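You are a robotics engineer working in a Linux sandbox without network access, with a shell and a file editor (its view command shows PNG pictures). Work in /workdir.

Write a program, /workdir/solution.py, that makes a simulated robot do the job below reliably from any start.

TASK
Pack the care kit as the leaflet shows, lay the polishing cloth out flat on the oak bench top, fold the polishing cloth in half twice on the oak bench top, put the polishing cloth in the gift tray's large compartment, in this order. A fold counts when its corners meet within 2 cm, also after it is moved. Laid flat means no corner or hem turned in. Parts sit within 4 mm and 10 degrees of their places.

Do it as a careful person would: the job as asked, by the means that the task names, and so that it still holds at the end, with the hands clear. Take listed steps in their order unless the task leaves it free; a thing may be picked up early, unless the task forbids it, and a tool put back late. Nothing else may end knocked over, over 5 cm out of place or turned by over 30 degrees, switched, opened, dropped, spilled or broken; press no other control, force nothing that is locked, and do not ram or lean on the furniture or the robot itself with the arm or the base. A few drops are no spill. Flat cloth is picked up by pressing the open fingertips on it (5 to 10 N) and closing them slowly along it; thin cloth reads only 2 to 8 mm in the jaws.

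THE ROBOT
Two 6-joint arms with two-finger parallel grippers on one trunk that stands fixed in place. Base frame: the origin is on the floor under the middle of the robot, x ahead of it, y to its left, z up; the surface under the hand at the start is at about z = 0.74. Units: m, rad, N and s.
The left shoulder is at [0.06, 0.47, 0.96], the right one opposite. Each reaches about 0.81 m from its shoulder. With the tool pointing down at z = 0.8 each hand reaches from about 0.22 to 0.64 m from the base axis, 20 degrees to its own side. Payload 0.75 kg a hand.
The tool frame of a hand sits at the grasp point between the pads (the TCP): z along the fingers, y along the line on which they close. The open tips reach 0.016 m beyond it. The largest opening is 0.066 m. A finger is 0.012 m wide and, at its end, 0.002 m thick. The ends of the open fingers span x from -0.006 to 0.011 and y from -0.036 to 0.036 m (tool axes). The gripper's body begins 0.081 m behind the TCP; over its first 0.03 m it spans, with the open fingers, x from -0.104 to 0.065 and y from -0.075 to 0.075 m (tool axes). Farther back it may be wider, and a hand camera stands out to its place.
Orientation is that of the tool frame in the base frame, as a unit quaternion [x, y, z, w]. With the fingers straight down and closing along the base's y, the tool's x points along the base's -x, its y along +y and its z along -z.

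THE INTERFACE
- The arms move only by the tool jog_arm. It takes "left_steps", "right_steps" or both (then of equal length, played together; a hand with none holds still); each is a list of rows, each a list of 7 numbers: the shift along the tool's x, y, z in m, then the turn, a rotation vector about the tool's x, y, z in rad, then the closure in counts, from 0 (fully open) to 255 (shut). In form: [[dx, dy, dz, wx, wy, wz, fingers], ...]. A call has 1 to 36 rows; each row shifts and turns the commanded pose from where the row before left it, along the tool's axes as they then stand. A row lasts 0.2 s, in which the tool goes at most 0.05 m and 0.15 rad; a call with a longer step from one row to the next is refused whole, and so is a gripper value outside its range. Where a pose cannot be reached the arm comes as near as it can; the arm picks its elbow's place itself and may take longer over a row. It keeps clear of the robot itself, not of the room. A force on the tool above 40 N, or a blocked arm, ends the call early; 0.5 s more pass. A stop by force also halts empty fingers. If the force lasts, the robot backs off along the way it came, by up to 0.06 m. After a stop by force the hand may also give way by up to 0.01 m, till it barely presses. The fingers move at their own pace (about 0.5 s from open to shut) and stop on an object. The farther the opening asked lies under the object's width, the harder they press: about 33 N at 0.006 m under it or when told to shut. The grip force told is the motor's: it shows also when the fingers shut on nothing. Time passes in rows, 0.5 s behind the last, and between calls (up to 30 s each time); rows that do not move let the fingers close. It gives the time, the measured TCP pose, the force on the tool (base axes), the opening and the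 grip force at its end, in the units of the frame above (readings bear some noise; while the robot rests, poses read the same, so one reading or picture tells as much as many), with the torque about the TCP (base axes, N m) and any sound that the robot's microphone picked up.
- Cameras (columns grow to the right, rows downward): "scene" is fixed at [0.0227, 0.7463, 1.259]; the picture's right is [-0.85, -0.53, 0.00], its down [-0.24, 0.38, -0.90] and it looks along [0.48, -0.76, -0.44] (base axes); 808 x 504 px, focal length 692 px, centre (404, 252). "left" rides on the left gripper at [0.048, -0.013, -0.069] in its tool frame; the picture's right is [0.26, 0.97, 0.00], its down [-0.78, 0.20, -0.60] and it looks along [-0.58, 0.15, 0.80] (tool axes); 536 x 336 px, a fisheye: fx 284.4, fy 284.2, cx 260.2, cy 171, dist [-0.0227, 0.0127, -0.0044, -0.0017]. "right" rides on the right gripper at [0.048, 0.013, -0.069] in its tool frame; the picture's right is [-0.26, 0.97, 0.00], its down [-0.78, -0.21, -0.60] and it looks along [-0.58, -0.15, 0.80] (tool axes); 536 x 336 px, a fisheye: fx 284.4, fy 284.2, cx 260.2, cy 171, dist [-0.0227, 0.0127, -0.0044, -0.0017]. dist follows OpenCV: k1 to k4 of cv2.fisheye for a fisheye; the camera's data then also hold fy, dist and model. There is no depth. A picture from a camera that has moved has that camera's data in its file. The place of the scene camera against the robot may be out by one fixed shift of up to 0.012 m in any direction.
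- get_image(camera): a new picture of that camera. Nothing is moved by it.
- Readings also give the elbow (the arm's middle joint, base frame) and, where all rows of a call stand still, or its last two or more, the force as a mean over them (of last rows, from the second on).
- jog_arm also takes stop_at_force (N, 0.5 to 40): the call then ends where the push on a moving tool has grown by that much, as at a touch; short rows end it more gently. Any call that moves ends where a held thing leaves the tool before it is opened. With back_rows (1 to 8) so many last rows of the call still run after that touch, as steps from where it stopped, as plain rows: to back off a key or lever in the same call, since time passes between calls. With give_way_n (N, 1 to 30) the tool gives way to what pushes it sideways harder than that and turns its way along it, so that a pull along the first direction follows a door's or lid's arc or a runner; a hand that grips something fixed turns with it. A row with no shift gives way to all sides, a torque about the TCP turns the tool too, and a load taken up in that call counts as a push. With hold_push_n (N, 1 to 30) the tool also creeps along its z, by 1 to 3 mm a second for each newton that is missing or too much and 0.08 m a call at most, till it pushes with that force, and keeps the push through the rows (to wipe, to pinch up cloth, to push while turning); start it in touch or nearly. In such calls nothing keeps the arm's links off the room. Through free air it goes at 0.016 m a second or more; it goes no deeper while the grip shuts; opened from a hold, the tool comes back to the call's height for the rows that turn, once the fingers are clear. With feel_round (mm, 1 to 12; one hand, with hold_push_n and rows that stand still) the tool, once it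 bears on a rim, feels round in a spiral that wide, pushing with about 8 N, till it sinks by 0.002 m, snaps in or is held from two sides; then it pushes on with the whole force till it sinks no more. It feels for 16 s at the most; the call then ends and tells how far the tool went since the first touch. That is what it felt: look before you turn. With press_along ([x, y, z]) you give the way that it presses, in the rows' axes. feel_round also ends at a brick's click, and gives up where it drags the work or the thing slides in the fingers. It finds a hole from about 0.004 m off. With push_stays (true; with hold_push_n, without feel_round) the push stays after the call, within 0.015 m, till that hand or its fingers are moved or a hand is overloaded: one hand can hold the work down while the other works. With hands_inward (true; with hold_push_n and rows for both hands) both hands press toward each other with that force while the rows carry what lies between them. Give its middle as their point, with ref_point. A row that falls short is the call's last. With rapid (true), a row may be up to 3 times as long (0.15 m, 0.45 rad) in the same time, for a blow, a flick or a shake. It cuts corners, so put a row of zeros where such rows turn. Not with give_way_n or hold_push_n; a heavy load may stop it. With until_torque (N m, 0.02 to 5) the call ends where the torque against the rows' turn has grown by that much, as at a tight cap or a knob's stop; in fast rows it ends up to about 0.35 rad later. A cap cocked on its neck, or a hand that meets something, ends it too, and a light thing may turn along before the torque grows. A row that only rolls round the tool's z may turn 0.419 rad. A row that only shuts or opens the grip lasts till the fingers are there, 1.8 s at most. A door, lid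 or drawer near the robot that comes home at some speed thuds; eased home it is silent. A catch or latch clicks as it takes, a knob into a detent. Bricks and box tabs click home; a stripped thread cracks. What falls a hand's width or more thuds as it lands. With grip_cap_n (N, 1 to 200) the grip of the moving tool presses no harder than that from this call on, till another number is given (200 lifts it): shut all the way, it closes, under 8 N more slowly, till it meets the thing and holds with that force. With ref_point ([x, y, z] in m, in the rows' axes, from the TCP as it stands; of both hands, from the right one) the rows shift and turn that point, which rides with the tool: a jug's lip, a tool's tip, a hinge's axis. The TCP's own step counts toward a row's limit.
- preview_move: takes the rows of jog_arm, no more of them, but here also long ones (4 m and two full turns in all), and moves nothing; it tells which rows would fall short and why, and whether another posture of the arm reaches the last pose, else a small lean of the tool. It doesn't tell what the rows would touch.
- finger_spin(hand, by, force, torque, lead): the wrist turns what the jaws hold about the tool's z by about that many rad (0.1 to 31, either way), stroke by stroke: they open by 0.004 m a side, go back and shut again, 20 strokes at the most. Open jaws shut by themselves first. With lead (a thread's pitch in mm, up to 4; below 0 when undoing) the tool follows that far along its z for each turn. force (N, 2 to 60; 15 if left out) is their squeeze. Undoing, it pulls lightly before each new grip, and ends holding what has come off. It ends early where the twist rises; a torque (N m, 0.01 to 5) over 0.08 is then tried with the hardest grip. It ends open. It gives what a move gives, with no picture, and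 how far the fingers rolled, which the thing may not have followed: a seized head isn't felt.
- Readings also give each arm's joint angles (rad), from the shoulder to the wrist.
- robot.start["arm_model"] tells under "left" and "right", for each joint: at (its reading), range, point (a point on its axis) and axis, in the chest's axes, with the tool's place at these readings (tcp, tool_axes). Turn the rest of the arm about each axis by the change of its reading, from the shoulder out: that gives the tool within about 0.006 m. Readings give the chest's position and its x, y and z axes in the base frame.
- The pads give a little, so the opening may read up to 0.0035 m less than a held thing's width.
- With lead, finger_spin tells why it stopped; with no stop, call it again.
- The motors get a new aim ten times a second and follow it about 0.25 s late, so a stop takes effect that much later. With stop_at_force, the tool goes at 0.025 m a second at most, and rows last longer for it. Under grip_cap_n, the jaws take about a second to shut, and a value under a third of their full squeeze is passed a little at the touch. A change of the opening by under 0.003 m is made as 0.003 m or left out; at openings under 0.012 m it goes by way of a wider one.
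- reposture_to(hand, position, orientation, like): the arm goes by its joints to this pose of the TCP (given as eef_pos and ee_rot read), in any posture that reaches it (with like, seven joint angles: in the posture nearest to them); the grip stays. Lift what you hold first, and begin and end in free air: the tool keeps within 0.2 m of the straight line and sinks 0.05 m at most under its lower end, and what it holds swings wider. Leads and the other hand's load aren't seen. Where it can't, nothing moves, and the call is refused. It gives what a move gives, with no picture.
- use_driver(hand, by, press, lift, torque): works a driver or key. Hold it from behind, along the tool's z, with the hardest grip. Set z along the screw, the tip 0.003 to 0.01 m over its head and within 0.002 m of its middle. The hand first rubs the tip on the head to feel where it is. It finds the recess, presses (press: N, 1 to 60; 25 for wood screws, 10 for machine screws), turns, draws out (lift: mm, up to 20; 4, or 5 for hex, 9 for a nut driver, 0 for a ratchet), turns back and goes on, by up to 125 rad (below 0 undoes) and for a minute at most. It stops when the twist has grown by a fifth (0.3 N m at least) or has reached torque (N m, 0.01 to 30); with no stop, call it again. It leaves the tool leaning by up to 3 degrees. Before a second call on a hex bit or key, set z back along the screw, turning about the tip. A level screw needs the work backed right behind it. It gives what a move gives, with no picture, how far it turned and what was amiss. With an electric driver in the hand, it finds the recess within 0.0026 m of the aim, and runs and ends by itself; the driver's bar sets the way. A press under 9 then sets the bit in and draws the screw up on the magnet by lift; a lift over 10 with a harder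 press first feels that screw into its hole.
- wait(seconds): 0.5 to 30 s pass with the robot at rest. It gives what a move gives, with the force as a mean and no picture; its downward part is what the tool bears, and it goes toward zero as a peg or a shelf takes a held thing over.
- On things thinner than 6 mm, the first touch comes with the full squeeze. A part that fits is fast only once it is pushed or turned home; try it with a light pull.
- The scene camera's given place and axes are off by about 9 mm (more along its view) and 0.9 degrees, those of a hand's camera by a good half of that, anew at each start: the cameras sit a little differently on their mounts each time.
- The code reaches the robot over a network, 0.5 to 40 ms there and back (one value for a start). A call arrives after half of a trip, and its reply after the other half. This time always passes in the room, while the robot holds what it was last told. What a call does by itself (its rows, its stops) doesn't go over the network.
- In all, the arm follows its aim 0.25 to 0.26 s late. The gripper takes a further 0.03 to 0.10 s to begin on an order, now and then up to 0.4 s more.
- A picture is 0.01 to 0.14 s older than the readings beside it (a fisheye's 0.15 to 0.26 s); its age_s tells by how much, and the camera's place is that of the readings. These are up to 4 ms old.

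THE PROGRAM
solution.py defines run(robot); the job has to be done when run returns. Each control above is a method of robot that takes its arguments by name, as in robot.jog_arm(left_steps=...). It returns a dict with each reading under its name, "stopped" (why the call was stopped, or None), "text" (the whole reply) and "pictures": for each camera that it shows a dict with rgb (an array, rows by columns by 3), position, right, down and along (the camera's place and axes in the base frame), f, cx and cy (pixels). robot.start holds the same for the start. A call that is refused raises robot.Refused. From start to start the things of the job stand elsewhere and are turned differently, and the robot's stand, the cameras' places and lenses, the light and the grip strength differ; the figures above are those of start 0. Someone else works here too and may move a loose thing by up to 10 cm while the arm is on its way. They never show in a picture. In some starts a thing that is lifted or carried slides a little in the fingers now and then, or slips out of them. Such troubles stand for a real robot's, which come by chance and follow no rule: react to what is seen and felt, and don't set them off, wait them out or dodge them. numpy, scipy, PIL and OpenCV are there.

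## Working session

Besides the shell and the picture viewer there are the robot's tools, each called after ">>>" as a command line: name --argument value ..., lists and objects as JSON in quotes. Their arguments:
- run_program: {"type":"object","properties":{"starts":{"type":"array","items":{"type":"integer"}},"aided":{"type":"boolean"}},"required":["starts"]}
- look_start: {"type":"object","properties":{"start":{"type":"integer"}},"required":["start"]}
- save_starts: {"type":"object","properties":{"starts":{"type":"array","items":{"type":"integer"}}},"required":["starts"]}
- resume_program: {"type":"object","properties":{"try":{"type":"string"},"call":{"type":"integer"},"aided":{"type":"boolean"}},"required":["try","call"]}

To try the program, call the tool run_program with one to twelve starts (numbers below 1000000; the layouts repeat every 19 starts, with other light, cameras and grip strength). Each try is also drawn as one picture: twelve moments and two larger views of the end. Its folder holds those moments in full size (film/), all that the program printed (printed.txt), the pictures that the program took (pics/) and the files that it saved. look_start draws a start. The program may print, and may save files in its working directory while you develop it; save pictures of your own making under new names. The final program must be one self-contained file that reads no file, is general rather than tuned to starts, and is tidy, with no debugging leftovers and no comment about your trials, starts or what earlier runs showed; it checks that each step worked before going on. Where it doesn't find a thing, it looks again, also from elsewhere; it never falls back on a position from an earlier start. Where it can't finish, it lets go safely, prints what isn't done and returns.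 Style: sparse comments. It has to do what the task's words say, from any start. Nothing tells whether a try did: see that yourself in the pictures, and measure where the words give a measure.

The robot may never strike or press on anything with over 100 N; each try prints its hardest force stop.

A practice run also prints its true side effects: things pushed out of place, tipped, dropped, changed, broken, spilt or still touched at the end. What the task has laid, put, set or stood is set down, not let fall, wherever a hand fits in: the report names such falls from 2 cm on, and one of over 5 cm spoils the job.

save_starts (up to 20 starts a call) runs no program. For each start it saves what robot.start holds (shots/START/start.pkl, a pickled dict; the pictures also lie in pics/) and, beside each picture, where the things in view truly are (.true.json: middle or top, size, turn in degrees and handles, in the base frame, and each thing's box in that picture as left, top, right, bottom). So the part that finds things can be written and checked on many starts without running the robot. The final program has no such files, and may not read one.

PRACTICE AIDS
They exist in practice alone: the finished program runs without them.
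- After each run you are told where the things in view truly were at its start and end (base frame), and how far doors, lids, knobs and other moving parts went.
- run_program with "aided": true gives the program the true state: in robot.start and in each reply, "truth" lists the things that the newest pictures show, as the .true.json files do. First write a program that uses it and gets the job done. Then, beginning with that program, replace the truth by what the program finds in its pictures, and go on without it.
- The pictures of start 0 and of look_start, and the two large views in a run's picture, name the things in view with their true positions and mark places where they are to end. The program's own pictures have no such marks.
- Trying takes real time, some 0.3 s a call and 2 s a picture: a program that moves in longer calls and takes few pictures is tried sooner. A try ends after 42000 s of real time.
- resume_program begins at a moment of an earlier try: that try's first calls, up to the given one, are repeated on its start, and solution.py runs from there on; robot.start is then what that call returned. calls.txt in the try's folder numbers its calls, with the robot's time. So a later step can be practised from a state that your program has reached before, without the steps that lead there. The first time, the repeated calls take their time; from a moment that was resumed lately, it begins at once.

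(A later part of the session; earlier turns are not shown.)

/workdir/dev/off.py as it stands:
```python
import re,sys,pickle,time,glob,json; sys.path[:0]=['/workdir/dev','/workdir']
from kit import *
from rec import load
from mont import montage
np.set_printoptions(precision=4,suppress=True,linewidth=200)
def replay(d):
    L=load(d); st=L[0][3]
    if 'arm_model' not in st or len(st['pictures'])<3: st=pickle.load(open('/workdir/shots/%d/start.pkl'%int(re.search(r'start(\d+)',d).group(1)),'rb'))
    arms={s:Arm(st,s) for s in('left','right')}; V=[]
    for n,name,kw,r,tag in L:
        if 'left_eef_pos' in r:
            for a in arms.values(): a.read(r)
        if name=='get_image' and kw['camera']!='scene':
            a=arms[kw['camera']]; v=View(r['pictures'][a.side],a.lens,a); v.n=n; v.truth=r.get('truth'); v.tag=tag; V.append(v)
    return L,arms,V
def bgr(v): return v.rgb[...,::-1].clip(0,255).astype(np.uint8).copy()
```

```bash
cd /workdir; cat src/l_*.py
```

```text
class Hands:
    """The ways in which the hands take hold of cloth."""

    def __init__(self, rig):
        self.rig = rig

    def stances(self, arm, places, yaws, opening, give=0.0, floor=0.0, twist=0.0):
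        """Orientations, the best first, with which both fingertips can stand on the bench at the places."""
        options = [(0.5 * k + 1.5 * abs(turn) + abs(lean), yaw + turn, lean) for k, yaw in enumerate(yaws)
                   for turn in np.arange(-give, give + 0.01, 0.2) for lean in np.arange(-0.6, 0.91, 0.1)]
        for _, yaw, lean in sorted(options):
            R = downward(yaw, lean)
            poses = [tip_pose(place, floor + height, R @ rz(-k * twist)) for k, place in enumerate(places)
                     for height in (0.0, 0.03, 0.065)]
            joints = [arm.solve(*pose, 0.008) for pose in poses]
            if all(q is not None and q[4] > 0.12 for q in joints) and all(
                    self.rig.hand_gap(pose, opening, touch=("bench",)) > 0.007 for pose in poses):
                yield R

    def stance(self, *args, **options):
        for found in self.stances(*args, **options):
            return found
        raise Trouble("the hand has no room at the cloth")

    def side_by_side(self, holds, opening):
        """Brings both hands over their places, as upright as leaves room between them."""
        def options(arm):
            place, yaw = holds[arm]
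            return [(R[2, 2], R, [arm.solve(*tip_pose(place, h, R)) for h in (0, 0.065)])
                    for R in self.stances(arm, [place], [yaw], opening)]
        first, second = holds
        for a, b in sorted(itertools.product(options(first), options(second)), key=lambda pair: pair[0][0] + pair[1][0]):
            if all(self.rig.apart(first, p, q) > 0.016 for p, q in itertools.product(a[2], b[2])):
                facing = {first: a[1], second: b[1]}
                self.rig.park(second)
                for arm, R in facing.items():
                    self.hover(arm, holds[arm][0], R, 0.05, alone=False)
                return facing
        raise Trouble("the hands have no room side by side")

    def hover(self, arm, place, R, opening=OPEN, floor=0.0, alone=True):
        self.rig.go(arm, arm.solve(*tip_pose(place, floor + 0.065, R)), opening, alone=alone, still=1)

    def touch(self, arm, place, R, opening, floor=0.0):
        self.rig.move({arm: [tip_pose(place, floor + h, R) for h in (0.05, 0.016)]}, 0.08, opening=opening, trust=1)
        self.rig.move({arm: [tip_pose(place, floor + 0.003, R)]}, 0.04, trust=0)

    def recheck(self, arm, outline):
        if not outline.refresh(self.rig.look(arm)):
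            raise Trouble("the cloth has moved")

    @staticmethod
    def rows(arm, steps):
        rows = [arm.row(q, opening) for pose, opening in steps for q in [arm.solve(*pose)] if q is not None]
        if not rows:
            raise Trouble("a pose is out of reach")
        return rows

    def press(self, arm, steps, force):
        """Runs steps of pose and opening while the fingertips bear on the bench."""
        self.rig.push(arm, self.rows(arm, steps), force)

    def gather(self, arm, drift=0 * UP, force=5):
        """Shuts the fingers along the bench, the one toward `drift` staying put."""
        (p, R), opening = arm.aim(), arm.opening
        widths = [opening] * 2 + list(np.linspace(opening, 0, 2 + round(opening / 0.0055))) + [0, 0]
        self.press(arm, [((p + drift * (opening - width) / 2, R), width) for width in widths], force)
        arm.opening = 0.0

    def pinch(self, arm, drift=0 * UP, force=5):
        """Gathers cloth between the fingers and tries the hold with a short lift."""
        self.gather(arm, drift, force)
        with contextlib.suppress(Stopped):
            self.lift(arm, rise=0.018, still=2)
            return self.holds(arm)
        return False

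    @staticmethod
    def holds(arm):
        return arm.opening == 0 and 0.0009 < arm.width < 0.025

    def let_go(self, *arms, opening=0.04, rise=0.07):
        self.rig.grip(arms, opening, 3)
        self.lift(*arms, rise=rise)

    def lift(self, *arms, rise=0.07, **options):
        poses = {arm: (arm.aim()[0] + rise * UP, arm.aim()[1]) for arm in arms}
        self.rig.move({arm: [(p, arm.leaning(p, R, 0.004))] for arm, (p, R) in poses.items()}, 0.12, **options)

    @staticmethod
    def over(arm, place, height, R):
        return tip_pose(place, height, arm.leaning(at(place, BENCH_Z + TIP + height), R))

    def smooth(self, arm, outline, corner):
        """Brushes out over a corner that stands up or is turned in, and presses it down."""
        way = unit(corner - outline.centre)
        start, end = corner - np.clip(0.035 + 2 * outline.misses(corner), 0.06, 0.11) * way, corner - 0.014 * way
        R = self.stance(arm, [start, end], [bearing(way) + k * math.pi / 2 for k in (0, 2, 1, 3)], 0.012, 0.4)
        self.hover(arm, start, R, 0.012)
        self.rig.move({arm: [tip_pose(start, 0.018, R)]}, 0.08, trust=1)
        self.rig.move({arm: [tip_pose(start + t * (end - start), h, R) for t, h in ((0.1, 0.007), (1, 0.005))]}, 0.05, trust=0)
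        self.press(arm, [(tip_pose(end, 0.002, R), 0.012)] * 4, 2)
        self.lift(arm)

    def drag(self, arm, start, end, twist=0.0):
        """Slides the cloth with the fingertips pressed on it."""
        yaw = bearing(start - arm.chain.shoulder) - twist / 2
        R = self.stance(arm, [start, end], [yaw, yaw + math.pi / 2, yaw - math.pi / 2], 0.012, 0.4, twist=twist)
        self.hover(arm, start, R, 0.012)
        self.touch(arm, start, R, 0.012)
        shares = np.r_[0, np.linspace(0, 1, int(norm(end - start) / 0.012) + 3), 1]
        self.press(arm, [(tip_pose(start + t * (end - start), 0.003, R @ rz(-t * twist)), 0.012) for t in shares], 2)
        self.lift(arm)


class Spreader(Hands):
    """Takes the cloth from its basket and lays it out flat beside the tray."""
    AHEAD, PATIENCE = heading(0), 1200

    def __init__(self, rig, tray, bench, basket, side):
        super().__init__(rig)
        self.tray, self.basket, self.side, self.out = tray, basket, side, heading(side * math.pi / 2)
        self.main = rig.left if side > 0 else rig.right
        self.helper, self.wall, self.front = rig.other(self.main), side * bench.sides[side], bench.front
        self.origin = (max(bench.front, 0.24) + 0.008) * self.AHEAD + (tray.footprint() @ self.out[:2]).max() * self.out
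        self.home = self.last_seen = self.spot(0.141, 0.168)
        self.tail, self.deadline = -self.AHEAD, rig.clock + self.PATIENCE

    def spot(self, ahead, aside):
        """A place, measured from where the tray's side meets the bench's front edge."""
        return self.origin + ahead * self.AHEAD + aside * self.out

    def axes(self, outline):
        ahead = heading(outline.yaw())
        return ahead, np.cross(UP, ahead) * self.side

    def views(self, place, distance=0.4, ways=((0.0, 0.1),)):
        """Pictures of a place, slanted in those of the given ways that the arm can manage."""
        arm, ray, views = self.main, unit([-0.42, 0.05 * self.side, 0.9]), []
        for toward, slant in ways:
            with contextlib.suppress(Trouble):
                q = viewpoint(self.rig, arm, at(place, BENCH_Z), distance, toward, slant, 0.4 * (toward - self.side), ray)
                self.rig.go(arm, q, OPEN, still=1)
                views.append(self.rig.look(arm))
        return views or sweep(self.rig, 0.32)

    def floor(self, place):
        """The height of what the cloth lies on at a place."""
        return (Tray.FLOOR - BENCH_Z) * (self.tray.compartment_gap(place) > 0)

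    def see(self, distance=0.4):
        self.rig.park(self.helper)
        ways, z = ((1.3, 0.45), (0, -0.1), (-1.3, 0.45)), BENCH_Z + 0.002 + self.floor(self.last_seen)
        views = self.views(self.last_seen, distance, ways)
        outline = Outline(views, z)
        if outline.share < 0.04:
            outline = Outline(sweep(self.rig, 0.32), z)
            if outline.share >= 0.04:
                views = self.views(outline.centre, distance, ways)
                outline = Outline(views, z)
        for _ in range(3):
            if len(outline.hidden) > 10:
                views += self.views(outline.hidden[len(outline.hidden) // 2], distance)
                outline = Outline(views, z)
        if outline.share < 0.04:
            raise Trouble("the cloth is nowhere to be seen")
        self.last_seen = outline.centre
        return outline

    def see_basket(self):
        near, facing = self.basket.place, self.basket.yaw
        basket = Basket.find(self.views(near, 0.4, ((1.0, 0.45), (-0.5, 0.2))), near, facing)
        if basket is None:
            views = sweep(self.rig, 0.38)
            for ahead, aside in itertools.product((0.2, 0.42), (0.2, 0.42)):
                basket = basket or Basket.find(views, self.spot(ahead, aside), facing)
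        if basket is None:
            raise Trouble("the basket is nowhere to be seen")
        self.basket, self.rig.room["basket"] = basket, basket.solids()
        return basket

    def move_basket(self, goal):
        """Slides the basket by its near wall; turns it where there is room."""
        def hold(place, yaw):
            return self.over(arm, place - Basket.RIM.mean() * heading(yaw), 0.035, downward(yaw - self.side * math.pi / 2))
        arm = self.main
        for _ in range(5):
            basket = self.see_basket()
            if norm(basket.place - goal.place) < 0.015 and abs(basket.yaw - goal.yaw) < 0.12:
                return
            p, R = hold(basket.place, basket.yaw)
            self.rig.go(arm, arm.solve(p - 0.06 * R[:, 2], R), 0.03)
            self.rig.move({arm: [(p, R)]}, 0.08)
            self.rig.grip([arm], 0.0, 4)
            if self.holds(arm):
                path = []
                for t in np.linspace(0, 1, 7)[1:]:
                    step = Basket(basket.place + t * (goal.place - basket.place), basket.yaw + t * (goal.yaw - basket.yaw))
                    excess = (step.footprint() @ self.out[:2]).max() + 0.012 - self.wall
                    path.append(hold(step.place - (t < 1) * max(0.0, excess) * self.out, step.yaw))
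                with contextlib.suppress(Stopped):
                    self.rig.move({arm: path}, 0.08)
                yaw = bearing(-arm.pose()[1][:, 0]) + self.side * math.pi / 2
                self.basket = Basket(at(arm.tips(), 0) + Basket.RIM.mean() * heading(yaw), yaw)
                self.rig.room["basket"] = self.basket.solids()
            self.rig.grip([arm], 0.024, 3)
            self.lift(arm, rise=0.06)
        raise Trouble("the basket cannot be moved")

    def draw_out(self):
        """Pinches the cloth at the basket's wall and draws it over that wall, so that two corners trail behind."""
        arm, leave = self.main, -self.out
        self.move_basket(Basket(self.spot(0.19, 0.49), 0.0))
        middle, R = self.basket.place - 0.02 * self.AHEAD, downward(bearing(leave), 0.4)
        # The hand backs off as it comes down, or it would stub the corner that hangs below it.
        path = ((0.06, 0, 0.13, 0.4), (0.135, 0, 0.14, 0.4), (0.24, 0, 0.11, 0.5), (0.405, -0.01, 0.1, 0.65), (0.405, -0.005, 0.08, 0.65),
                (0.385, 0.015, 0.06, 0.65), (0.36, 0.035, 0.035, 0.6))
        for depth in (0.06, 0.05, 0.04):
            self.hover(arm, middle + depth * leave, R, 0.04, 0.03)
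            self.touch(arm, middle + depth * leave, R, 0.04, 0.007)
            if self.pinch(arm):
                self.last_seen, self.tail = middle + 0.3 * leave, -2 * leave
                self.rig.move({arm: [self.over(arm, middle + far * leave + ahead * self.AHEAD, height, downward(bearing(leave), lean))
                                     for far, ahead, height, lean in path]}, 0.1)
                self.let_go(arm, rise=0.09)
                return self.see_basket()
            self.let_go(arm)
        raise Trouble("the cloth cannot be pinched in the basket")

    def turn(self, outline, to, by):
        """Slides and turns the cloth under the open fingertips."""
        arm, yaw = self.main, bearing(outline.centre - self.main.chain.shoulder) - by / 2
        self.hover(arm, outline.centre, downward(yaw))
        self.touch(arm, outline.centre, downward(yaw), OPEN)
        count = int(max(abs(by) / 0.09, norm(to - outline.centre) / 0.012)) + 3
        self.press(arm, [(tip_pose(outline.centre + t * (to - outline.centre), 0.003, downward(yaw + t * by)), OPEN)
                         for t in np.r_[0, np.linspace(0, 1, count), 1]], 3)
        self.lift(arm)
        self.last_seen, self.tail = to, rz(0.8 * by) @ self.tail

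    def take_middle(self, place):
        """Pinches the cloth with both fingers on it, at a place or as near to it as there is room."""
        arm, yaw, floor = self.main, -self.side * math.pi / 2, self.floor(place)
        for step, way in itertools.product((0.0, 0.015, 0.03), np.arange(4) * math.pi / 2):
            for R in self.stances(arm, [place + step * heading(way)], [yaw, 0.0], 0.04, 0.8, floor):
                self.hover(arm, place + step * heading(way), R, 0.04, 0.03)
                self.touch(arm, place + step * heading(way), R, 0.04, floor + 0.002)
                if self.pinch(arm):
                    return
                raise Trouble("the cloth cannot be pinched")
        raise Trouble("the hand has no room at the cloth")

    def make_way(self, poses):
        """Moves the helping hand, with its hold on the cloth, as little as leaves the other one room for some poses."""
        arm, rig, joints = self.helper, self.rig, [self.main.solve(*pose) for pose in poses]

        def clear(q):
            return min(rig.apart(arm, q, other) for other in joints) > 0.02 and norm(arm.pose(q)[0] - poses[0][0]) > 0.11
        if clear(arm.goal):
            return
        options = itertools.product(np.arange(0, 0.15, 0.02), (0.03, 0.05, 0.07, 0.1), (0.4, 0.7, 1.0))
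        for aside, height, lean in sorted(options, key=lambda o: math.hypot(o[0], o[1]) + 0.02 * o[2]):
            R = rot(np.cross(self.out, UP) * lean) @ arm.upright()
            path = [(arm.aim()[0] + 0.025 * UP, arm.aim()[1]), self.over(arm, arm.tips() - aside * self.out, height, R)]
            track = arm.track([(p, arm.leaning(p, R, 0.004)) for p, R in path], pieces=6)
            if track and clear(track[-1]) and all(q[4] > 0.1 and rig.arm_gap(arm, q) > 0.015 for q in track[5:]):
                return rig.follow({arm: track}, 0.1)
        raise Trouble("the hands have no room side by side")

    def take_hem(self, arm, outline, place, inward, yaw, least=0.022, alone=True):
        """Pinches a hem with one finger on the cloth and one beside it; `place()` finds the spot in the outline."""
        def middle():
            return outline.hem(place(), -inward) + (bite - 0.007) / 2 * inward
        for bite in least + np.array([0, 0.002, 0.003, 0.005, 0.009, 0.014]):
            opening, aim = bite + 0.007, middle()
            R = rot(np.cross(inward, UP) * 0.03) @ self.stance(arm, [aim], [yaw], opening, 0.2)
            if not alone:
                self.make_way([tip_pose(aim, height, R) for height in (0.0, 0.03, 0.065)])
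            self.hover(arm, aim, R, 0.05, alone=alone)
            if not outline.refresh(self.rig.look(arm)) and alone:
                raise Trouble("the cloth has moved")
            if norm(middle() - aim) < 0.025:
                self.touch(arm, middle(), R, opening)
                if self.pinch(arm, inward):
                    return
                self.let_go(arm, opening=0.02, rise=0.03)
        raise Trouble("the cloth's hem cannot be pinched")

    def trail(self):
        """Lets the cloth hang from one hand and draws it out along the bench, away from the robot."""
        arm, start, end = self.main, self.spot(0.04, 0.12), self.spot(0.34, 0.22)
        here, R = arm.tips(), downward(bearing(end - start) - self.side * math.pi / 2)
        self.rig.move({arm: [self.over(arm, here, 0.2, arm.aim()[1]), self.over(arm, here, 0.42, arm.upright())]}, 0.18)
        self.rig.follow({arm: [arm.solve(*self.over(arm, start, 0.4, R))]}, 0.15, still=3)
        self.rig.move({arm: [self.over(arm, start + (end - start) * share, height, R)
                             for share, height in ((0, 0.28), (0.75, 0.06), (1, 0.035), (1, 0.012))]}, 0.15)
        self.let_go(arm)
        self.last_seen, self.tail = end + 0.14 * unit(start - end), unit(start - end)

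    def lay(self, width):
        """Lets the cloth hang between both hands and draws it onto the bench toward the robot."""
        a, b = (at(arm.tips(), 0) for arm in (self.helper, self.main))
        reach = max(x for x in np.arange(0, 0.33, 0.005) if norm(self.spot(x, 0.07) - at(self.helper.chain.shoulder, 0)) < 0.745)
        far, near = self.spot(reach, 0.07 + width / 2), self.spot(max(0.24 - self.origin[0], reach - 0.3), 0.09 + width / 2)
        turn, up, down = wrap(bearing(self.out) - bearing(b - a)), {}, {}
        for arm, sign in ((self.helper, -1), (self.main, 1)):
            def pose(place, height, share=1.0, lean=0.0):
                spin = np.clip(turn, arm.goal[5] - 2.4, arm.goal[5] + 2.4)
                R = rot(np.cross(UP, sign * unit(b - a)) * 0.2) @ arm.upright()
                return self.over(arm, place, height, ry(lean) @ rz(share * spin) @ blend(arm.aim()[1], R, min(1.0, 2 * share)))
            up[arm] = []
            for t in np.linspace(0, 1, 6):
                half = sign * (t * width + (1 - t) * max(norm(b - a), 0.16)) / 2 * heading(bearing(b - a) + t * turn)
                middle = a + unit(b - a) * max(norm(b - a), 0.16) / 2
                up[arm].append(pose((1 - t) * middle + t * (far - 0.1 * self.AHEAD) + half, min(0.32, 0.1 + 0.7 * t), t))
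            up[arm].append(pose(far + half, 0.3))
            down[arm] = [pose(far + (near - far) * share + half, height, 1, 0.2 * lean) for share, height, lean in
                         ((0, 0.255, 0), (0.36, 0.15, 0), (0.72, 0.05, 0.7), (1, 0.03, 1), (1, 0.01, 1))]
        self.rig.move(up, 0.15, still=3)
        self.rig.move(down, 0.15)
        # The fingers leave toward the robot, which wipes out the hem that was rolled up between them.
        self.rig.grip(down, 0.014, 2)
        self.rig.move({arm: [(p - 0.022 * self.AHEAD + rise * UP, R) for rise in (0, 0.07)] for arm in down for p, R in [arm.aim()]}, 0.06)
        self.last_seen, self.tail = near + 0.12 * self.AHEAD, -self.AHEAD
        outline = self.see()
        self.tow(outline, outline.centre + (self.spot(0.36, 0) - outline.extreme(self.AHEAD)) @ self.AHEAD * self.AHEAD, -outline.yaw())

    def tow(self, outline, to, by=0.0):
        """Slides the cloth's middle to a place, pulling where the cloth swings round by about the angle wanted."""
        way, length = unit(to - outline.centre), norm(to - outline.centre)
        arms = outline.inside(0.035) - outline.centre
        arms = arms[arms @ way > 0.45 * (arms @ way).max()]
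        radii, before = np.linalg.norm(arms, axis=1), np.arctan2(np.cross(way, arms)[:, 2], arms @ way)
        turns = 2 * np.arctan(np.tan(before / 2) * np.exp(-length * radii / (radii ** 2 + 0.013 * outline.share))) - before
        best = np.argmin(np.abs(turns - by) - 1.5 * arms @ way)
        self.drag(self.main, outline.centre + arms[best], to + rz(turns[best]) @ arms[best], turns[best])
        self.last_seen, self.tail = to, rz(turns[best]) @ self.tail

    def clear_place(self, outline, to, by=0.0):
        """The nearest place for the cloth's middle that keeps it on the bench and off the tray when turned."""
        points = to + np.vstack([(outline.points - outline.centre) @ rz(t * by).T for t in (0.5, 0.75, 1)]) - self.origin
        return to + max(0.0, 0.002 - (points @ self.AHEAD).min()) * self.AHEAD + max(0.0, 0.02 - (points @ self.out).min()) * self.out

    def unroll(self, outline):
        """Draws the cloth away from where it falls short, which rolls out what is tucked under it."""
        ahead, aside = outline.shortfall()[1] @ np.column_stack([self.AHEAD, self.out])
        legs = [self.spot(0.185 - 0.04 * np.sign(ahead), 0.41), self.home + 0.008 * self.AHEAD]
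        if aside > 0:
            legs = [self.spot(0.185 + 0.03 * np.sign(ahead), 0.41), self.spot(0.195 - 0.03 * np.sign(ahead), 0.19)]
        self.tow(outline, legs[0], -outline.yaw())
        outline = self.see()
        self.tow(outline, self.clear_place(outline, legs[1], -outline.yaw()), -outline.yaw())

    def pluck(self, outline, way, inset):
        """Lifts the far hem beside a corner whose tip is tucked under, so that the tip springs out."""
        arm, ahead = self.main, self.axes(outline)[0]
        corner = outline.corner(ahead, way)
        self.take_hem(arm, outline, lambda: corner - inset * way, -ahead, bearing(ahead) + self.side * math.pi / 2)
        for pose in [self.over(arm, arm.tips(), height, arm.aim()[1]) for height in (0.06, 0.012)]:
            self.rig.move({arm: [pose]}, 0.1, still=2)
        self.let_go(arm, opening=0.025)
        self.smooth(arm, outline, corner)

    def grips(self, outline):
        """The two corners, the helping hand's first, that most likely end one hem; None if there are no such."""
        def chance(pair):
            return pair[0].chance(self.tail) * pair[1].chance(self.tail) * (1 + outline.is_hem(*pair))
        pair = max((p for p in itertools.combinations(outline.corners, 2)
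                    if 0.06 < norm(p[0].place - p[1].place) < 0.295 and chance(p) > 0.3), key=chance, default=None)
        return pair[::-1] if pair and np.cross(pair[0].spoke, pair[1].spoke)[2] * self.side > 0 else pair

    def bring(self, outline, corner, by):
        """Turns the cloth by about an angle, and slides a corner of it toward where the helping hand reaches."""
        def goal(turn):
            return self.clear_place(outline, near - rz(turn) @ corner.spoke, turn)
        near, there = self.spot(0.05, 0.06), self.spot(0.19, 0.4 if (outline.centre - self.origin) @ self.out < 0.3 else 0.19)
        if outline.share > 0.62 and abs(by) > 0.35:
            self.tow(outline, self.clear_place(outline, there, np.clip(by, -0.7, 0.7)), by)
        else:
            turn = min(by + np.linspace(-0.35, 0.35, 15), key=lambda t: norm(goal(t) + rz(t) @ corner.spoke - near) + 0.03 * abs(t - by))
            self.turn(outline, goal(turn), 1.1 * turn)

    def open_out(self, outline):
        """Hangs the cloth from the best hold that its outline offers, and lays it down again."""
        for k in range(8):
            pair = self.grips(outline)
            if pair is None:
                break
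            first, second = pair
            self.tail = 2 * unit(first.spoke + second.spoke)
            ahead, aside = (first.place - self.origin) @ np.column_stack([self.AHEAD, self.out])
            by = wrap(bearing(self.out + 0.25 * self.AHEAD) - bearing(second.place - first.place))
            if 0.005 < ahead < 0.11 + 0.01 * k and 0.015 < aside < 0.085 + 0.01 * k and abs(by) < 0.45:
                return self.lay(self.take_pair(outline, first, second))
            self.bring(outline, first, by)
            outline = self.see()
        place, inward = outline.straight_edge(sorted(outline.corners, key=lambda c: -c.chance(self.tail))[:2])
        self.take_hem(self.main, outline, lambda: place, inward, wrap(2 * bearing(inward) + math.pi) / 2, least=0.031)
        return self.trail()

    def take_pair(self, outline, first, second):
        """Takes a hem at both its corners; gives how far apart the hands may go."""
        width = np.clip(norm(second.place - first.place) + 0.015, 0.23, 0.268) if outline.is_hem(first, second) else 0.268
        for arm, corner, other in ((self.helper, first, second), (self.main, second, first)):
            toward, inset = unit(other.place - corner.place), 0.022 if corner.angle > 1.25 else 0.028
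            along = unit(max(corner.legs, key=lambda leg: leg @ toward) + 0.4 * toward)
            inward = np.cross(along, UP) * np.sign(np.cross(along, UP) @ sum(corner.legs))
            place = functools.partial(outline.beside, corner, inset * along)
            self.take_hem(arm, outline, place, inward, bearing(along), alone=arm is self.helper)
            width -= inset
        return width

    def spread(self, in_reach, shake_out):
        """Works the cloth until it lies flat, squarely in front of both hands."""
        parked, unrolled, smoothed, failures = Basket(self.spot(0.47, 0.45), 0.0), 0.0, 0, 2 * shake_out
        insets = [0.044, 0.055, 0.049]
        while self.rig.clock < self.deadline:
            outline = self.see()
            ahead, out = self.axes(outline)
            try:
                tucked = [way for way in (-out, out) if outline.share > 0.88 and outline.blunt(ahead, way)]
                if outline.covers(self.basket.place) or outline.overlap(self.basket) > 0.5:
                    self.draw_out()
                elif failures % 3 == 2 or max(outline.overlap(self.basket), outline.overlap(self.tray)) > 0.02:
                    self.take_middle((outline.extreme(heading(failures)) + outline.centre) / 2)
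                    self.trail()
                elif norm(self.basket.place - parked.place) > 0.05:
                    self.move_basket(parked)
                elif (outline.extreme(-self.AHEAD) - self.origin) @ self.AHEAD < -0.009:
                    self.tow(outline, self.clear_place(outline, self.home) + 0.015 * self.AHEAD)
                elif tucked and insets:
                    self.pluck(outline, tucked[0], insets.pop())
                elif outline.share > 0.88 and outline.curled() and smoothed < 2 - outline.flat():
                    smoothed += 1
                    for corner in outline.curled():
                        self.smooth(self.main, outline, corner)
                elif outline.flat():
                    if norm(self.home - outline.centre) < 0.02 and in_reach(outline):
                        return outline
                    if abs(outline.yaw()) > 0.1 + 2.5 * norm(self.home - outline.centre):
                        self.unroll(outline)
                    else:
                        self.tow(outline, self.home + 0.006 * unit(self.home - outline.centre), -outline.yaw() - 0.03 * self.side)
                elif outline.share > max(0.65, unrolled + 0.02):
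                    unrolled, smoothed = outline.share, min(smoothed, 1)
                    self.unroll(outline)
                else:
                    unrolled, smoothed = 0.0, 0
                    self.open_out(outline)
                failures = 0
            except Trouble:
                failures += 1
                self.recover()
        raise Trouble("the cloth does not lie flat")

    def recover(self):
        """Sets down whatever of the cloth the hands hold and raises them."""
        for arm in (self.helper, self.main):
            with contextlib.suppress(Trouble):
                holders = [a for a in self.rig.arms if self.holds(a)]
                if holders == [arm] and arm.tips()[2] > BENCH_Z + 0.025:
                    self.rig.park(self.rig.other(arm))
                    self.trail() if arm is self.main else self.rig.move(
                        {arm: [self.over(arm, self.spot(0.13, 0.09), height, arm.upright())
                               for height in (max(0.06, arm.tips()[2] - BENCH_Z - 0.05), 0.012)]}, 0.12)
            with contextlib.suppress(Trouble):
                if arm.opening == 0 or arm.tips()[2] < BENCH_Z + 0.05:
                    self.let_go(arm, opening=0.03)
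```

```bash
cd /workdir; cat src/k_*.py; cat dev/n8.py dev/n9.py; cat dev/ed.py
```

```text
def cloth_tip(view, place, way):
    """The cloth's outermost point near a place in a close picture, or that place if the picture shows none."""
    plan = Plan(place[:2] - 0.035, place[:2] + 0.035, 0.001)
    colours, seen = plan.lay(view, BENCH_Z + 0.002)
    points = plan.xy[morph(seen & is_cloth(colours), cv2.MORPH_OPEN, 1)]
    tip = at(points[np.argmax(points @ way[:2])], 0) if len(points) else place
    return tip if norm(tip - place) < 0.02 and view.sees(at(tip + 0.004 * way, BENCH_Z)) else place


class Corner:
    """A point of the cloth's outline that may be one of its own corners."""

    def __init__(self, outline, index):
        def along(a, b):
            return outline.points[(index + np.arange(a, b, np.sign(b))) % len(outline.points)]

        def blur(a, b):
            return sample(outline.blur, outline.PLAN.cells(along(a, b))).mean()
        self.index, self.place, self.spoke = index, outline.points[index], outline.points[index] - outline.centre
        self.legs = [unit(along(12 * s, 22 * s).mean(0) - along(2 * s, 9 * s).mean(0)) for s in (1, -1)]
        self.angle, self.blur = angle(*self.legs), blur(-5, 5) + 0.23 * max(blur(3, 25), blur(-3, -25))

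    def chance(self, tail):
        """Own corners tend to be square, to lie flat, to stand far out and to trail behind."""
        odds = math.exp(1.25 * unit(self.spoke) @ tail + 16 * norm(self.spoke) - 2.5 * abs(self.angle - 1.5) - 300 * self.blur - 0.3)
        return odds / (1 + odds)


class Outline:
    """The cloth as seen from above. Where the views disagree on its edge (`blur`), it is off the bench."""
    SIDE = 0.28
    PLAN = Plan((0.1, -0.8), (1.0, 0.8), 0.002)

    def __init__(self, views, z=BENCH_Z + 0.002):
        self.z = z
        cloth, ground, seen = np.any([self.classify(view) for view in views], 0)
        self.blur = cv2.distanceTransform(morph(cloth, cv2.MORPH_CLOSE, 2).astype(np.uint8), cv2.DIST_L2, 3) * self.PLAN.cell
        self.trace(cloth & ~ground)
        self.hidden = self.PLAN.xy[morph(self.mask, cv2.MORPH_DILATE, 2) & ~seen]

    def classify(self, view):
        colours, seen = self.PLAN.lay(view, self.z)
        seen &= np.linalg.norm(self.PLAN.xy - view.c[:2], axis=-1) < 1.6 * (view.c[2] - self.z)
        return seen & is_cloth(colours), seen & (is_wood(colours) | is_tray(colours)), seen

    def trace(self, mask):
        mask = largest(morph(morph(mask, cv2.MORPH_CLOSE, 2), cv2.MORPH_OPEN, 1))
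        self.mask = ndimage.binary_fill_holes(mask)
        self.share, self.corners = self.mask.sum() * (self.PLAN.cell / self.SIDE) ** 2, []
        if self.share < 0.04:
            return
        self.centre = at(self.PLAN.xy[self.mask].mean(0), 0)
        ring = cv2.findContours(self.mask.astype(np.uint8), cv2.RETR_EXTERNAL, cv2.CHAIN_APPROX_NONE)[0][0][:, 0]
        ring = ndimage.gaussian_filter1d(self.PLAN.places(ring), 0.8, axis=0, mode="wrap")
        run = np.r_[0, np.cumsum(np.linalg.norm(np.diff(ring, axis=0), axis=1))]
        marks = np.arange(0, run[-1], self.PLAN.cell)
        self.points = np.column_stack([np.interp(marks, run, ring[:, 0]), np.interp(marks, run, ring[:, 1]), 0 * marks])
        before, after = unit(self.points - np.roll(self.points, 12, 0)), unit(np.roll(self.points, -12, 0) - self.points)
        bend = np.arctan2(np.cross(before, after)[:, 2], (before * after).sum(1))
        bend *= np.sign(bend.sum())
        peaks = (bend > 0.65) & (bend == ndimage.maximum_filter1d(bend, 25, mode="wrap"))
        self.corners = [Corner(self, i) for i in np.flatnonzero(peaks)]

    def refresh(self, view):
        """Takes a close picture's word for what it shows; tells whether the cloth is still where it was."""
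        cloth, ground, _ = self.classify(view)
        changed = (cloth & ~self.mask) | (ground & self.mask)
        self.trace(cloth | (self.mask & ~ground))
        return self.share >= 0.04 and not morph(changed, cv2.MORPH_OPEN, 9).any()

    def extreme(self, direction):
        return self.points[np.argmax(self.points @ direction)]

    def inside(self, margin):
        """Places on the cloth that keep a margin from its edge, or as much of one as there is."""
        depth = cv2.distanceTransform(self.mask.astype(np.uint8), cv2.DIST_L2, 5) * self.PLAN.cell
        places = self.PLAN.xy[depth >= min(margin, 0.7 * depth.max())]
        return np.column_stack([places, np.zeros(len(places))])

    def covers(self, place):
        return sample(self.mask.astype(np.float32), self.PLAN.cells(place)) > 0.5

    def overlap(self, thing):
        return self.mask[self.PLAN.fill(thing.footprint())].mean()

    def hem(self, place, outward):
        """Where the cloth ends on the line through a place."""
        line = at(place, 0) + np.arange(-0.08, 0.08, 0.001)[:, None] * outward
        inside = self.covers(line)
        if not inside.any():
            raise Trouble("the cloth's hem is not where it was")
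        return line[inside][-1]

    def corner(self, a, b):
        """Where the edges that face two directions meet."""
        tip = self.extreme(a + b)
        return self.hem(tip - 0.025 * b, a) @ a * a + self.hem(tip - 0.025 * a, b) @ b * b

    def blunt(self, a, b):
        """Whether the corner between two edges lacks its tip."""
        return (self.corner(a, b) - self.extreme(a + b)) @ unit(a + b) > 0.0065

    def beside(self, corner, offset):
        """The place at an offset from a corner, which is followed if it has slid since it was seen."""
        def unlike(other):
            return norm(other.place - corner.place) + 0.04 * sum(map(angle, other.legs, corner.legs))
        limit = 0.06 if self.covers(corner.place + 0.01 * unit(sum(corner.legs))) else 0.13
        corner.place = min((c for c in self.corners if unlike(c) < limit), key=unlike, default=corner).place
        return corner.place + offset

    def is_hem(self, a, b):
        """Whether one whole hem runs straight between two corners."""
        across, (i, j) = np.cross(UP, unit(b.place - a.place)), sorted((a.index, b.index))
        off = np.abs((self.points - a.place) @ across)
        bulge = min(off[i:j].max(), np.r_[off[j:], off[:i]].max())
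        return bulge < 0.025 and 0.19 < norm(b.place - a.place) < 0.295 and min(a.angle, b.angle) > 0.75

    def straight_edge(self, corners):
        """A place well along the longest straight edge that leaves one of the corners, and the way inward there."""
        def run(index, sense):
            line = self.points[(index + sense * np.arange(3, 76)) % len(self.points)]
            count = max(n for n in range(1, len(line)) if np.abs(np.cross(line[:n] - line[0], unit(line[n] - line[0]))).max() < 0.004)
            return line[:count + 1]
        line = max((run(k, sense) for k in [c.index for c in corners] or [0] for sense in (1, -1)), key=len)
        inward = np.cross(UP, unit(line[-1] - line[0]))
        return line[-len(line) // 8], inward * np.sign(inward @ (self.centre - line[-1]))

    def yaw(self):
        return wrap(4 * math.radians(cv2.minAreaRect((self.points[:, :2] * 1000).astype(np.float32))[2])) / 4

    def square(self):
        """The corners that the cloth would have if it lay quite flat."""
        middle, _, degrees = cv2.minAreaRect((self.points[:, :2] * 1000).astype(np.float32))
        return np.array([at(corner, 0) for corner in rectangle(np.array(middle) / 1000, math.radians(degrees), self.SIDE / 2)])

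    def misses(self, places):
        outside = cv2.distanceTransform((~self.mask).astype(np.uint8), cv2.DIST_L2, 5) * self.PLAN.cell
        return sample(outside, self.PLAN.cells(places))

    def shortfall(self):
        """How far the cloth falls short of a full square at worst, and toward which side."""
        rim = np.linspace(self.square(), np.roll(self.square(), 1, 0), 12, endpoint=False).reshape(-1, 3)
        misses = self.misses(rim)
        return misses.max(), unit(rim[np.argmax(misses)] - self.centre)

    def curled(self):
        """Those corners of the full square at which the cloth falls short or stands up."""
        def blur(corner):
            return sample(self.blur, self.PLAN.cells(self.points[np.argsort(np.linalg.norm(self.points - corner, axis=1))[:20]])).max()
        return [corner for corner in self.square() if self.misses(corner) > 0.0145 or blur(corner) > 0.005]

    def flat(self):
        square = sum(c.angle < 1.95 for c in self.corners) == len(self.corners) == 4
        return square and self.share > 0.915 and self.shortfall()[0] < 0.02

    def folded(self, times, slack=0.0):
        """Whether the cloth has the size and the square shape that one or two even folds give it."""
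        sides = np.sort(cv2.minAreaRect((self.points[:, :2] * 1000).astype(np.float32))[1]) / 1000
        usual, filled = (0.145, 0.283) if times == 1 else (0.143, 0.152), self.share * self.SIDE ** 2 / sides.prod()
        return np.abs(sides - usual).max() < 0.016 + slack and filled > 0.86 - 10 * slack

    def slide(self, views, outward, depth, farthest):
        """Finds how the cloth's end toward `outward` has slid inward; gives the map from old places to new."""
        end = self.points @ outward > self.extreme(outward) @ outward - depth
        normal = np.cross(UP, unit(np.roll(self.points, -3, 0) - np.roll(self.points, 3, 0)))[end][::2]
        points = self.points[end][::2]
        normal *= np.sign(((points - self.centre) * normal).sum())
        cloth, ground, _ = np.any([self.classify(view) for view in views], 0)
        field, middle = cv2.GaussianBlur(np.where(ground, -1, cloth).astype(np.float32), (0, 0), 2), points.mean(0)

        def fit(turn, shifts):
            inner, outer = (sample(field, self.PLAN.cells((points + s * normal - middle) @ rz(turn).T + middle + shifts[:, None]))
                            for s in (-0.003, 0.005))
            scores = (np.minimum(inner, -outer).clip(0) + inner.clip(None, 0)).sum(1)
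            return scores.max(), turn, shifts[np.argmax(scores)]
        turn, shift = 0.0, -farthest / 2 * outward
        for along, aside, sway, step in ((farthest / 2, 0.06, 0.4, 0.004), (0.005, 0.005, 0.035, 0.001)):
            shifts = np.array([shift + a * outward + b * np.cross(UP, outward)
                               for a in np.arange(-along, along, step) for b in np.arange(-aside, aside, step)])
            score, turn, shift = max(fit(turn + t, shifts) for t in np.arange(-sway, sway, 7 * step))
        if score < 6:
            raise Trouble("the cloth's far hem is out of sight")
        return lambda p: rz(turn) @ (p - middle) + middle + shift
"""n8.py RUNS: cache strip views (far, left hover, right hover) + results into tmp/strip/"""
from off import *
import t1,os
from s9 import last,corners
os.makedirs('/workdir/tmp/strip',exist_ok=True)
def slim(v):
    v.update(); v=copy.copy(v); v.arm=None; v.truth=None; v.rgb=v.rgb.astype(np.float16); return v
for d in t1.dirs(sys.argv[1:]):
    T=open(d+'/log.txt').read().split('\n'); I=[i for i,l in enumerate(T) if ' F1 ' in l]
    if not I: continue
    f,off=last(d); L,arms,V=replay(d)
    for x in f.rig.arms: arms[x.side].errors=x.errors
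    rng=lambda l:(int(re.search(r'@(\d+)',l).group(1)),int(l.split()[0]))
    for j,i0 in enumerate(I):
        i=[i for i in range(i0,min(len(T),i0+14)) if 'take_fold@' in T[i] and 'left' in T[i]]
        if not i: continue
        i=i[0]; n0,n1=rng(T[i]); s=[x for x in T[:i] if ' see@' in x][-1]; m0,m1=rng(s); F=[l for l in T[i:i+12] if ' F2 ' in l]
        pickle.dump(dict(far=[slim(v) for v in V if m0<v.n<=m1],near=[slim([v for v in V if n0<v.n<=n1][0]),slim([v for v in V if v.n>n1][0])],F=eval(T[i0].split('F1')[1]),F2=int(F[0].split()[-2]) if F else 99,c=np.array(eval(re.search(r'\[\[\S*\]\]',s).group(0)))),open('/workdir/tmp/strip/%s_%d.pkl'%(t1.nm(d),j),'wb'))
from n6 import *
rows=[]
for p in glob.glob('/workdir/tmp/strip/*.pkl'):
    D=get(p); o=Outline(D['far']); a=heading(o.yaw()); b=np.cross(a,UP); c0=o.corner(-a,-b); fr=o.corner(-a,b); e0=o.corner(a,-b); e1=o.corner(a,b); w=np.sort(cv2.minAreaRect((o.points[:,:2]*1000).astype(np.float32))[1])
    o.refresh(D['near'][0]); c1=o.corner(-a,-b)
    rows.append((D['F2'],D['name'],str([x[:2] for x in D['F']]).replace(' ',''),*[round(1000*x) for x in ((c1-c0)@a,(c1-fr)@a,(e1-e0)@a,(e0-c1)@a,(fr-c1)@b,(e1-e0)@b)]))
print('F2 name F1 | shift, near short, far short, fold length, near width, far width')
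for r in sorted(rows): print(*r,end=' | ' if r[0]<18 else '\n')
"""ed.sub(file,old,new); ed.fn(file,name,new_source) replaces a def (method or function)"""
import re,glob
def path(f): return glob.glob('/workdir/src/%s_*.py'%f)[0] if len(f)==1 else f
def sub(f,a,b):
    p=path(f); s=open(p).read(); assert s.count(a)==1,(s.count(a),a); open(p,'w').write(s.replace(a,b))
def fn(f,name,new):
    p=path(f); L=open(p).read().split('\n')
    I=[i for i,l in enumerate(L) if re.match(r'\s*(def|class) %s\b'%name,l)]; assert len(I)==1,(name,I); i=I[0]
    ind=len(L[i])-len(L[i].lstrip()); j=i+1
    while j<len(L) and (not L[j].strip() or len(L[j])-len(L[j].lstrip())>ind): j+=1
    while not L[j-1].strip(): j-=1
    while L[i-1].strip().startswith('@'): i-=1
    new=new.strip('\n').split('\n') if new.strip() else []
    if not new:
        while not L[i-1].strip(): i-=1
    open(p,'w').write('\n'.join(L[:i]+new+L[j:]))
```

```bash
cd /workdir; cat dev/x_job.py dev/mk.py dev/sum.sh dev/pk.sh dev/n7.py; df -h /workdir | tail -1
```

```text
LIMIT=1e9
def pst():
    n=G.ctx.get('name'); t=truth(n)
    return '' if not t else 'T%s t%d'%(mm(np.array(t['centre'])+G.off-[0,0,.74]),t['tilt'])
Part.brief=lambda p:'%s t%.1f'%(mm(p.centre-[0,0,.74]),math.degrees(angle(p.R[:,2],UP)))
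_adv=Packer.advance
def adv(s,n): G.ctx['name']=n; return _adv(s,n)
Packer.advance=adv
_w=Packer.watch
def watch(s):
    h0=s.held; t0=s.tray.place.copy(); r=_w(s); p=s.held.carried_by(s.arm.pose()); foot=p.centre-p.R[:,2]*p.shape.half[2]*np.sign(p.R[2,2]); se=s.nearest_seat(p)
    log('  miss',((foot-s.tray.pocket(p.name))*1000).round(1),'rot',np.degrees(rotvec(p.R@se.R.T)).round(1),'dheld',((s.held.centre-h0.centre)*1000).round(1),'%.1f'%math.degrees(angle(s.held.R[:,2],h0.R[:,2])),'dtray',((s.tray.place-t0)*1000).round(1)); return r
Packer.watch=watch
_pl=Packer.plan
def plan(s,p):
    g,k=_pl(s,p); log('  plan kind',k,'lean %.0f'%math.degrees(angle(g[0][1][:,2],-UP)),'slant %.0f'%math.degrees(angle(g[2].R[:,2],-UP)),'held',mm(g[2].centre)); return g,k
Packer.plan=plan
_cf=Packer.confirm
def confirm(s,names,views):
    r=_cf(s,names,views); log('  kit' if set(names)<=s.done else 'KIT',*['%s %s %.2f'%(n[:3],mm(s.parts[n].centre-s.nearest_seat(s.parts[n]).centre),s.parts[n].support(views,s.screens(n))[0]) for n in names]); return r
Packer.confirm=confirm
trace(Packer,'advance locate take enters insert set_down release pack',saving=('advance',),state=pst)
_init=Job.__init__
def init(s,rig):
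    _init(s,rig); G.ctx=dict(f=s,job=s,quiet=('board','basket','walls'))
    if truth('gift tray'): G.off=at(s.tray.place[:2]-truth('gift tray')['centre'][:2],0)
Job.__init__=init
_fin=Folder.finish
def fin(s): G.ctx['f']=s; return _fin(s)
Folder.finish=fin
#JOB
@guarded
def run(robot):
    kit.run(begin(robot)); log('END')
"""mk.py file : solution.py = head of x_cloth.py + file"""
import sys
open('/workdir/solution.py','w').write(open('/workdir/dev/x_cloth.py').read().split('#MAIN')[0]+open(sys.argv[1]).read())
for d in /workdir/runs/$1; do echo -n "${d##*start}: "; grep -E " (draw_out|trail|lay|turn|tow|spread|recover|smooth|pluck)@| (F1|F2|PAT|IN|TROUBLE|EXC|near|CHECK) " $d/log.txt | grep -v "near .* [23]$" | sed 's/, /,/g' | awk '/RAISED/{sub(/@.*/,"",$3); printf "!%s ",$3; next} /spread@/{printf "FLAT%s(%s,t%s) ",substr($NF,2),$1,$2; next} /@/{sub(/@.*/,"",$3); printf "%s%s ",($3=="turn"?"u":$3=="tow"?"w":$3),substr($NF,3); next} {$2=""; printf "{%s} ",substr($0,1,75)}'; echo; done
for d in /workdir/runs/$1; do echo -n "${d##*start}: "; grep -E "RAISED|near|stopp|apart|find_tray|^ *[0-9]+ +[0-9]+  advance|enters.*False|set_down|EXC" $d/log.txt | sed -e 's/^ *[0-9]* *\([0-9]*\) *advance@\([0-9]*\) \([a-z][a-z][a-z]\).*/\3@\2(\1)/' -e 's/^ *[0-9]* *[0-9]* *//' -e 's/ w[0-9.]*\/.*//' -e 's/RAISED/!/; s/Trouble//' | grep -v "^insert.*!\|^EXC.*cap\|^EXC.*time" | cut -c1-${2:-60} | head -22 | tr '\n' ';' | tr -s ' '; echo; done
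"""n7.py RUNS: mean/sd of corners rel. c0 at F2, PAT, turned, final (first attempts)"""
from off import *
import t1
S={k:[] for k in ('F2','PAT','TURN','END')}
for d in t1.dirs(sys.argv[1:]):
    T=open(d+'/log.txt').read().split('\n')
    if sum(' F1 ' in l for l in T)!=1: continue
    cs=lambda l:np.array(eval(re.search(r'\[\[\S*\]\]',l).group(0))); row=[]
    for k,ls in (('F2',[T[i-1] for i,l in enumerate(T) if ' F2 ' in l]),('PAT',[T[i-1] for i,l in enumerate(T) if ' PAT ' in l]),('TURN',[l for l in T if ' shift@' in l][1:]),('END',[T[i-1] for i,l in enumerate(T) if ' IN ' in l])):
        if ls: c=cs(ls[-1]); S[k].append(c[[3,2,1]]-c[0]); row.append(round(max(norm(a-b) for a in c for b in c)))
    print(t1.nm(d),row,end=' ')
print()
for k,v in S.items():
    if v: print(k,len(v),'c3,c2,c1:',np.mean(v,0).round().astype(int).tolist(),np.std(v,0).round().astype(int).tolist())
/dev/vda        252G   19G   63G  24% /
```

```bash
cd /workdir/dev; python3 n9.py | tr '|' '\n' | awk '{print}' | cut -c1-90 | tail -45
```

```text
 10 127_4_0 [[-8,-7],[-10,5]] 0 -2 7 273 136 132 
 10 150_118_0 [[-4,-5],[-10,5]] 0 -1 10 271 138 133 
 10 150_121_0 [[1,1],[-3,3]] 2 -1 7 270 141 137 
 11 114_0_0 [[1,-4],[-7,3]] 3 2 9 268 134 137 
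 11 115_110_0 [[-2,-4],[-9,1]] 2 -2 4 273 133 131 
 12 115_106_0 [[-5,1],[-10,9]] 2 0 11 271 138 132 
 12 117_12_0 [[-4,-4],[-9,4]] 5 -2 10 271 136 133 
 12 117_13_0 [[3,0],[-3,5]] 2 2 1 269 141 137 
 12 150_123_0 [[-8,-9],[-11,3]] 0 0 10 271 135 135 
 13 115_108_0 [[3,-4],[-7,2]] 2 0 6 269 136 139 
 13 117_15_0 [[-6,-6],[-13,3]] 0 -1 9 271 132 135 
 13 127_8_0 [[-4,-5],[-6,4]] -1 -1 7 271 137 135 
 14 114_12_0 [[-5,-5],[-12,6]] 2 3 9 271 133 133 
 14 116_4_0 [[-5,-7],[-11,3]] 2 -1 12 271 140 130 
 14 117_0_0 [[1,-1],[-6,3]] -1 0 4 273 141 137 
 14 150_129_0 [[-1,-3],[-5,4]] 1 1 4 273 141 139 
 15 115_115_0 [[1,-6],[-6,-2]] -1 -2 7 273 139 139 
 15 150_119_0 [[2,-3],[-5,1]] 2 0 6 268 135 139 
 15 150_120_0 [[0,-4],[-6,5]] 0 -2 9 273 137 132 
 16 116_11_0 [[12,-7],[6,-18]] 8 6 8 269 133 139 
 16 116_9_0 [[-5,-6],[0,14]] 0 0 7 271 137 135 
 16 150_128_0 [[1,-5],[-6,7]] 0 -1 7 268 139 130 
 17 115_107_1 [[6,0],[0,-2]] 6 0 4 271 132 131 
 17 115_114_0 [[-1,-1],[-12,2]] 0 1 7 273 139 132 
 17 117_5_0 [[0,3],[0,5]] 2 -1 7 271 139 141 
 17 150_124_2 [[16,-15],[15,-11]] 9 7 6 275 137 146 
 23 115_117_1 [[9,-13],[10,-7]] 3 6 9 269 136 131
23 127_2_0 [[-5,-4],[2,18]] 4 1 8 269 131 137
24 114_7_0 [[-2,-7],[-5,3]] 2 -1 5 271 132 139
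28 116_3_0 [[6,-2],[1,-13]] 4 5 3 271 134 137
28 117_1_0 [[3,9],[-4,5]] 0 -6 8 271 141 125
28 127_14_0 [[3,-2],[-8,3]] 0 -1 5 271 138 132
30 117_18_0 [[3,10],[5,16]] 1 -3 7 270 133 127
31 115_112_0 [[-3,-5],[-7,14]] 2 0 6 271 131 139
34 150_122_0 [[12,22],[6,10]] 10 0 14 265 129 137
38 150_122_1 [[6,-5],[-3,2]] 0 7 -8 273 135 137
45 114_10_0 [[-3,-2],[-11,0]] 6 5 4 267 138 137
45 116_13_0 [[18,1],[12,-28]] 6 5 8 267 146 138
57 115_109_0 [[15,15],[5,1]] 2 -1 11 268 135 125
72 115_117_0 [[-17,1],[-21,34]] 4 -7 8 267 145 131
99 150_124_0 [[8,14],[5,5]] 20 15 10 257 133 142
99 150_124_1 [[5,5],[4,4]] 17 12 8 259 130 143
120 114_13_1 [[-29,32],[-34,4]] 4 -5 -1 279 137 139
120 114_4_0 [[-1,-6],[-12,3]] 7 3 6 270 122 129
158 116_1_0 [[14,-2],[10,-8]] 12 7 7 268 134 137
```

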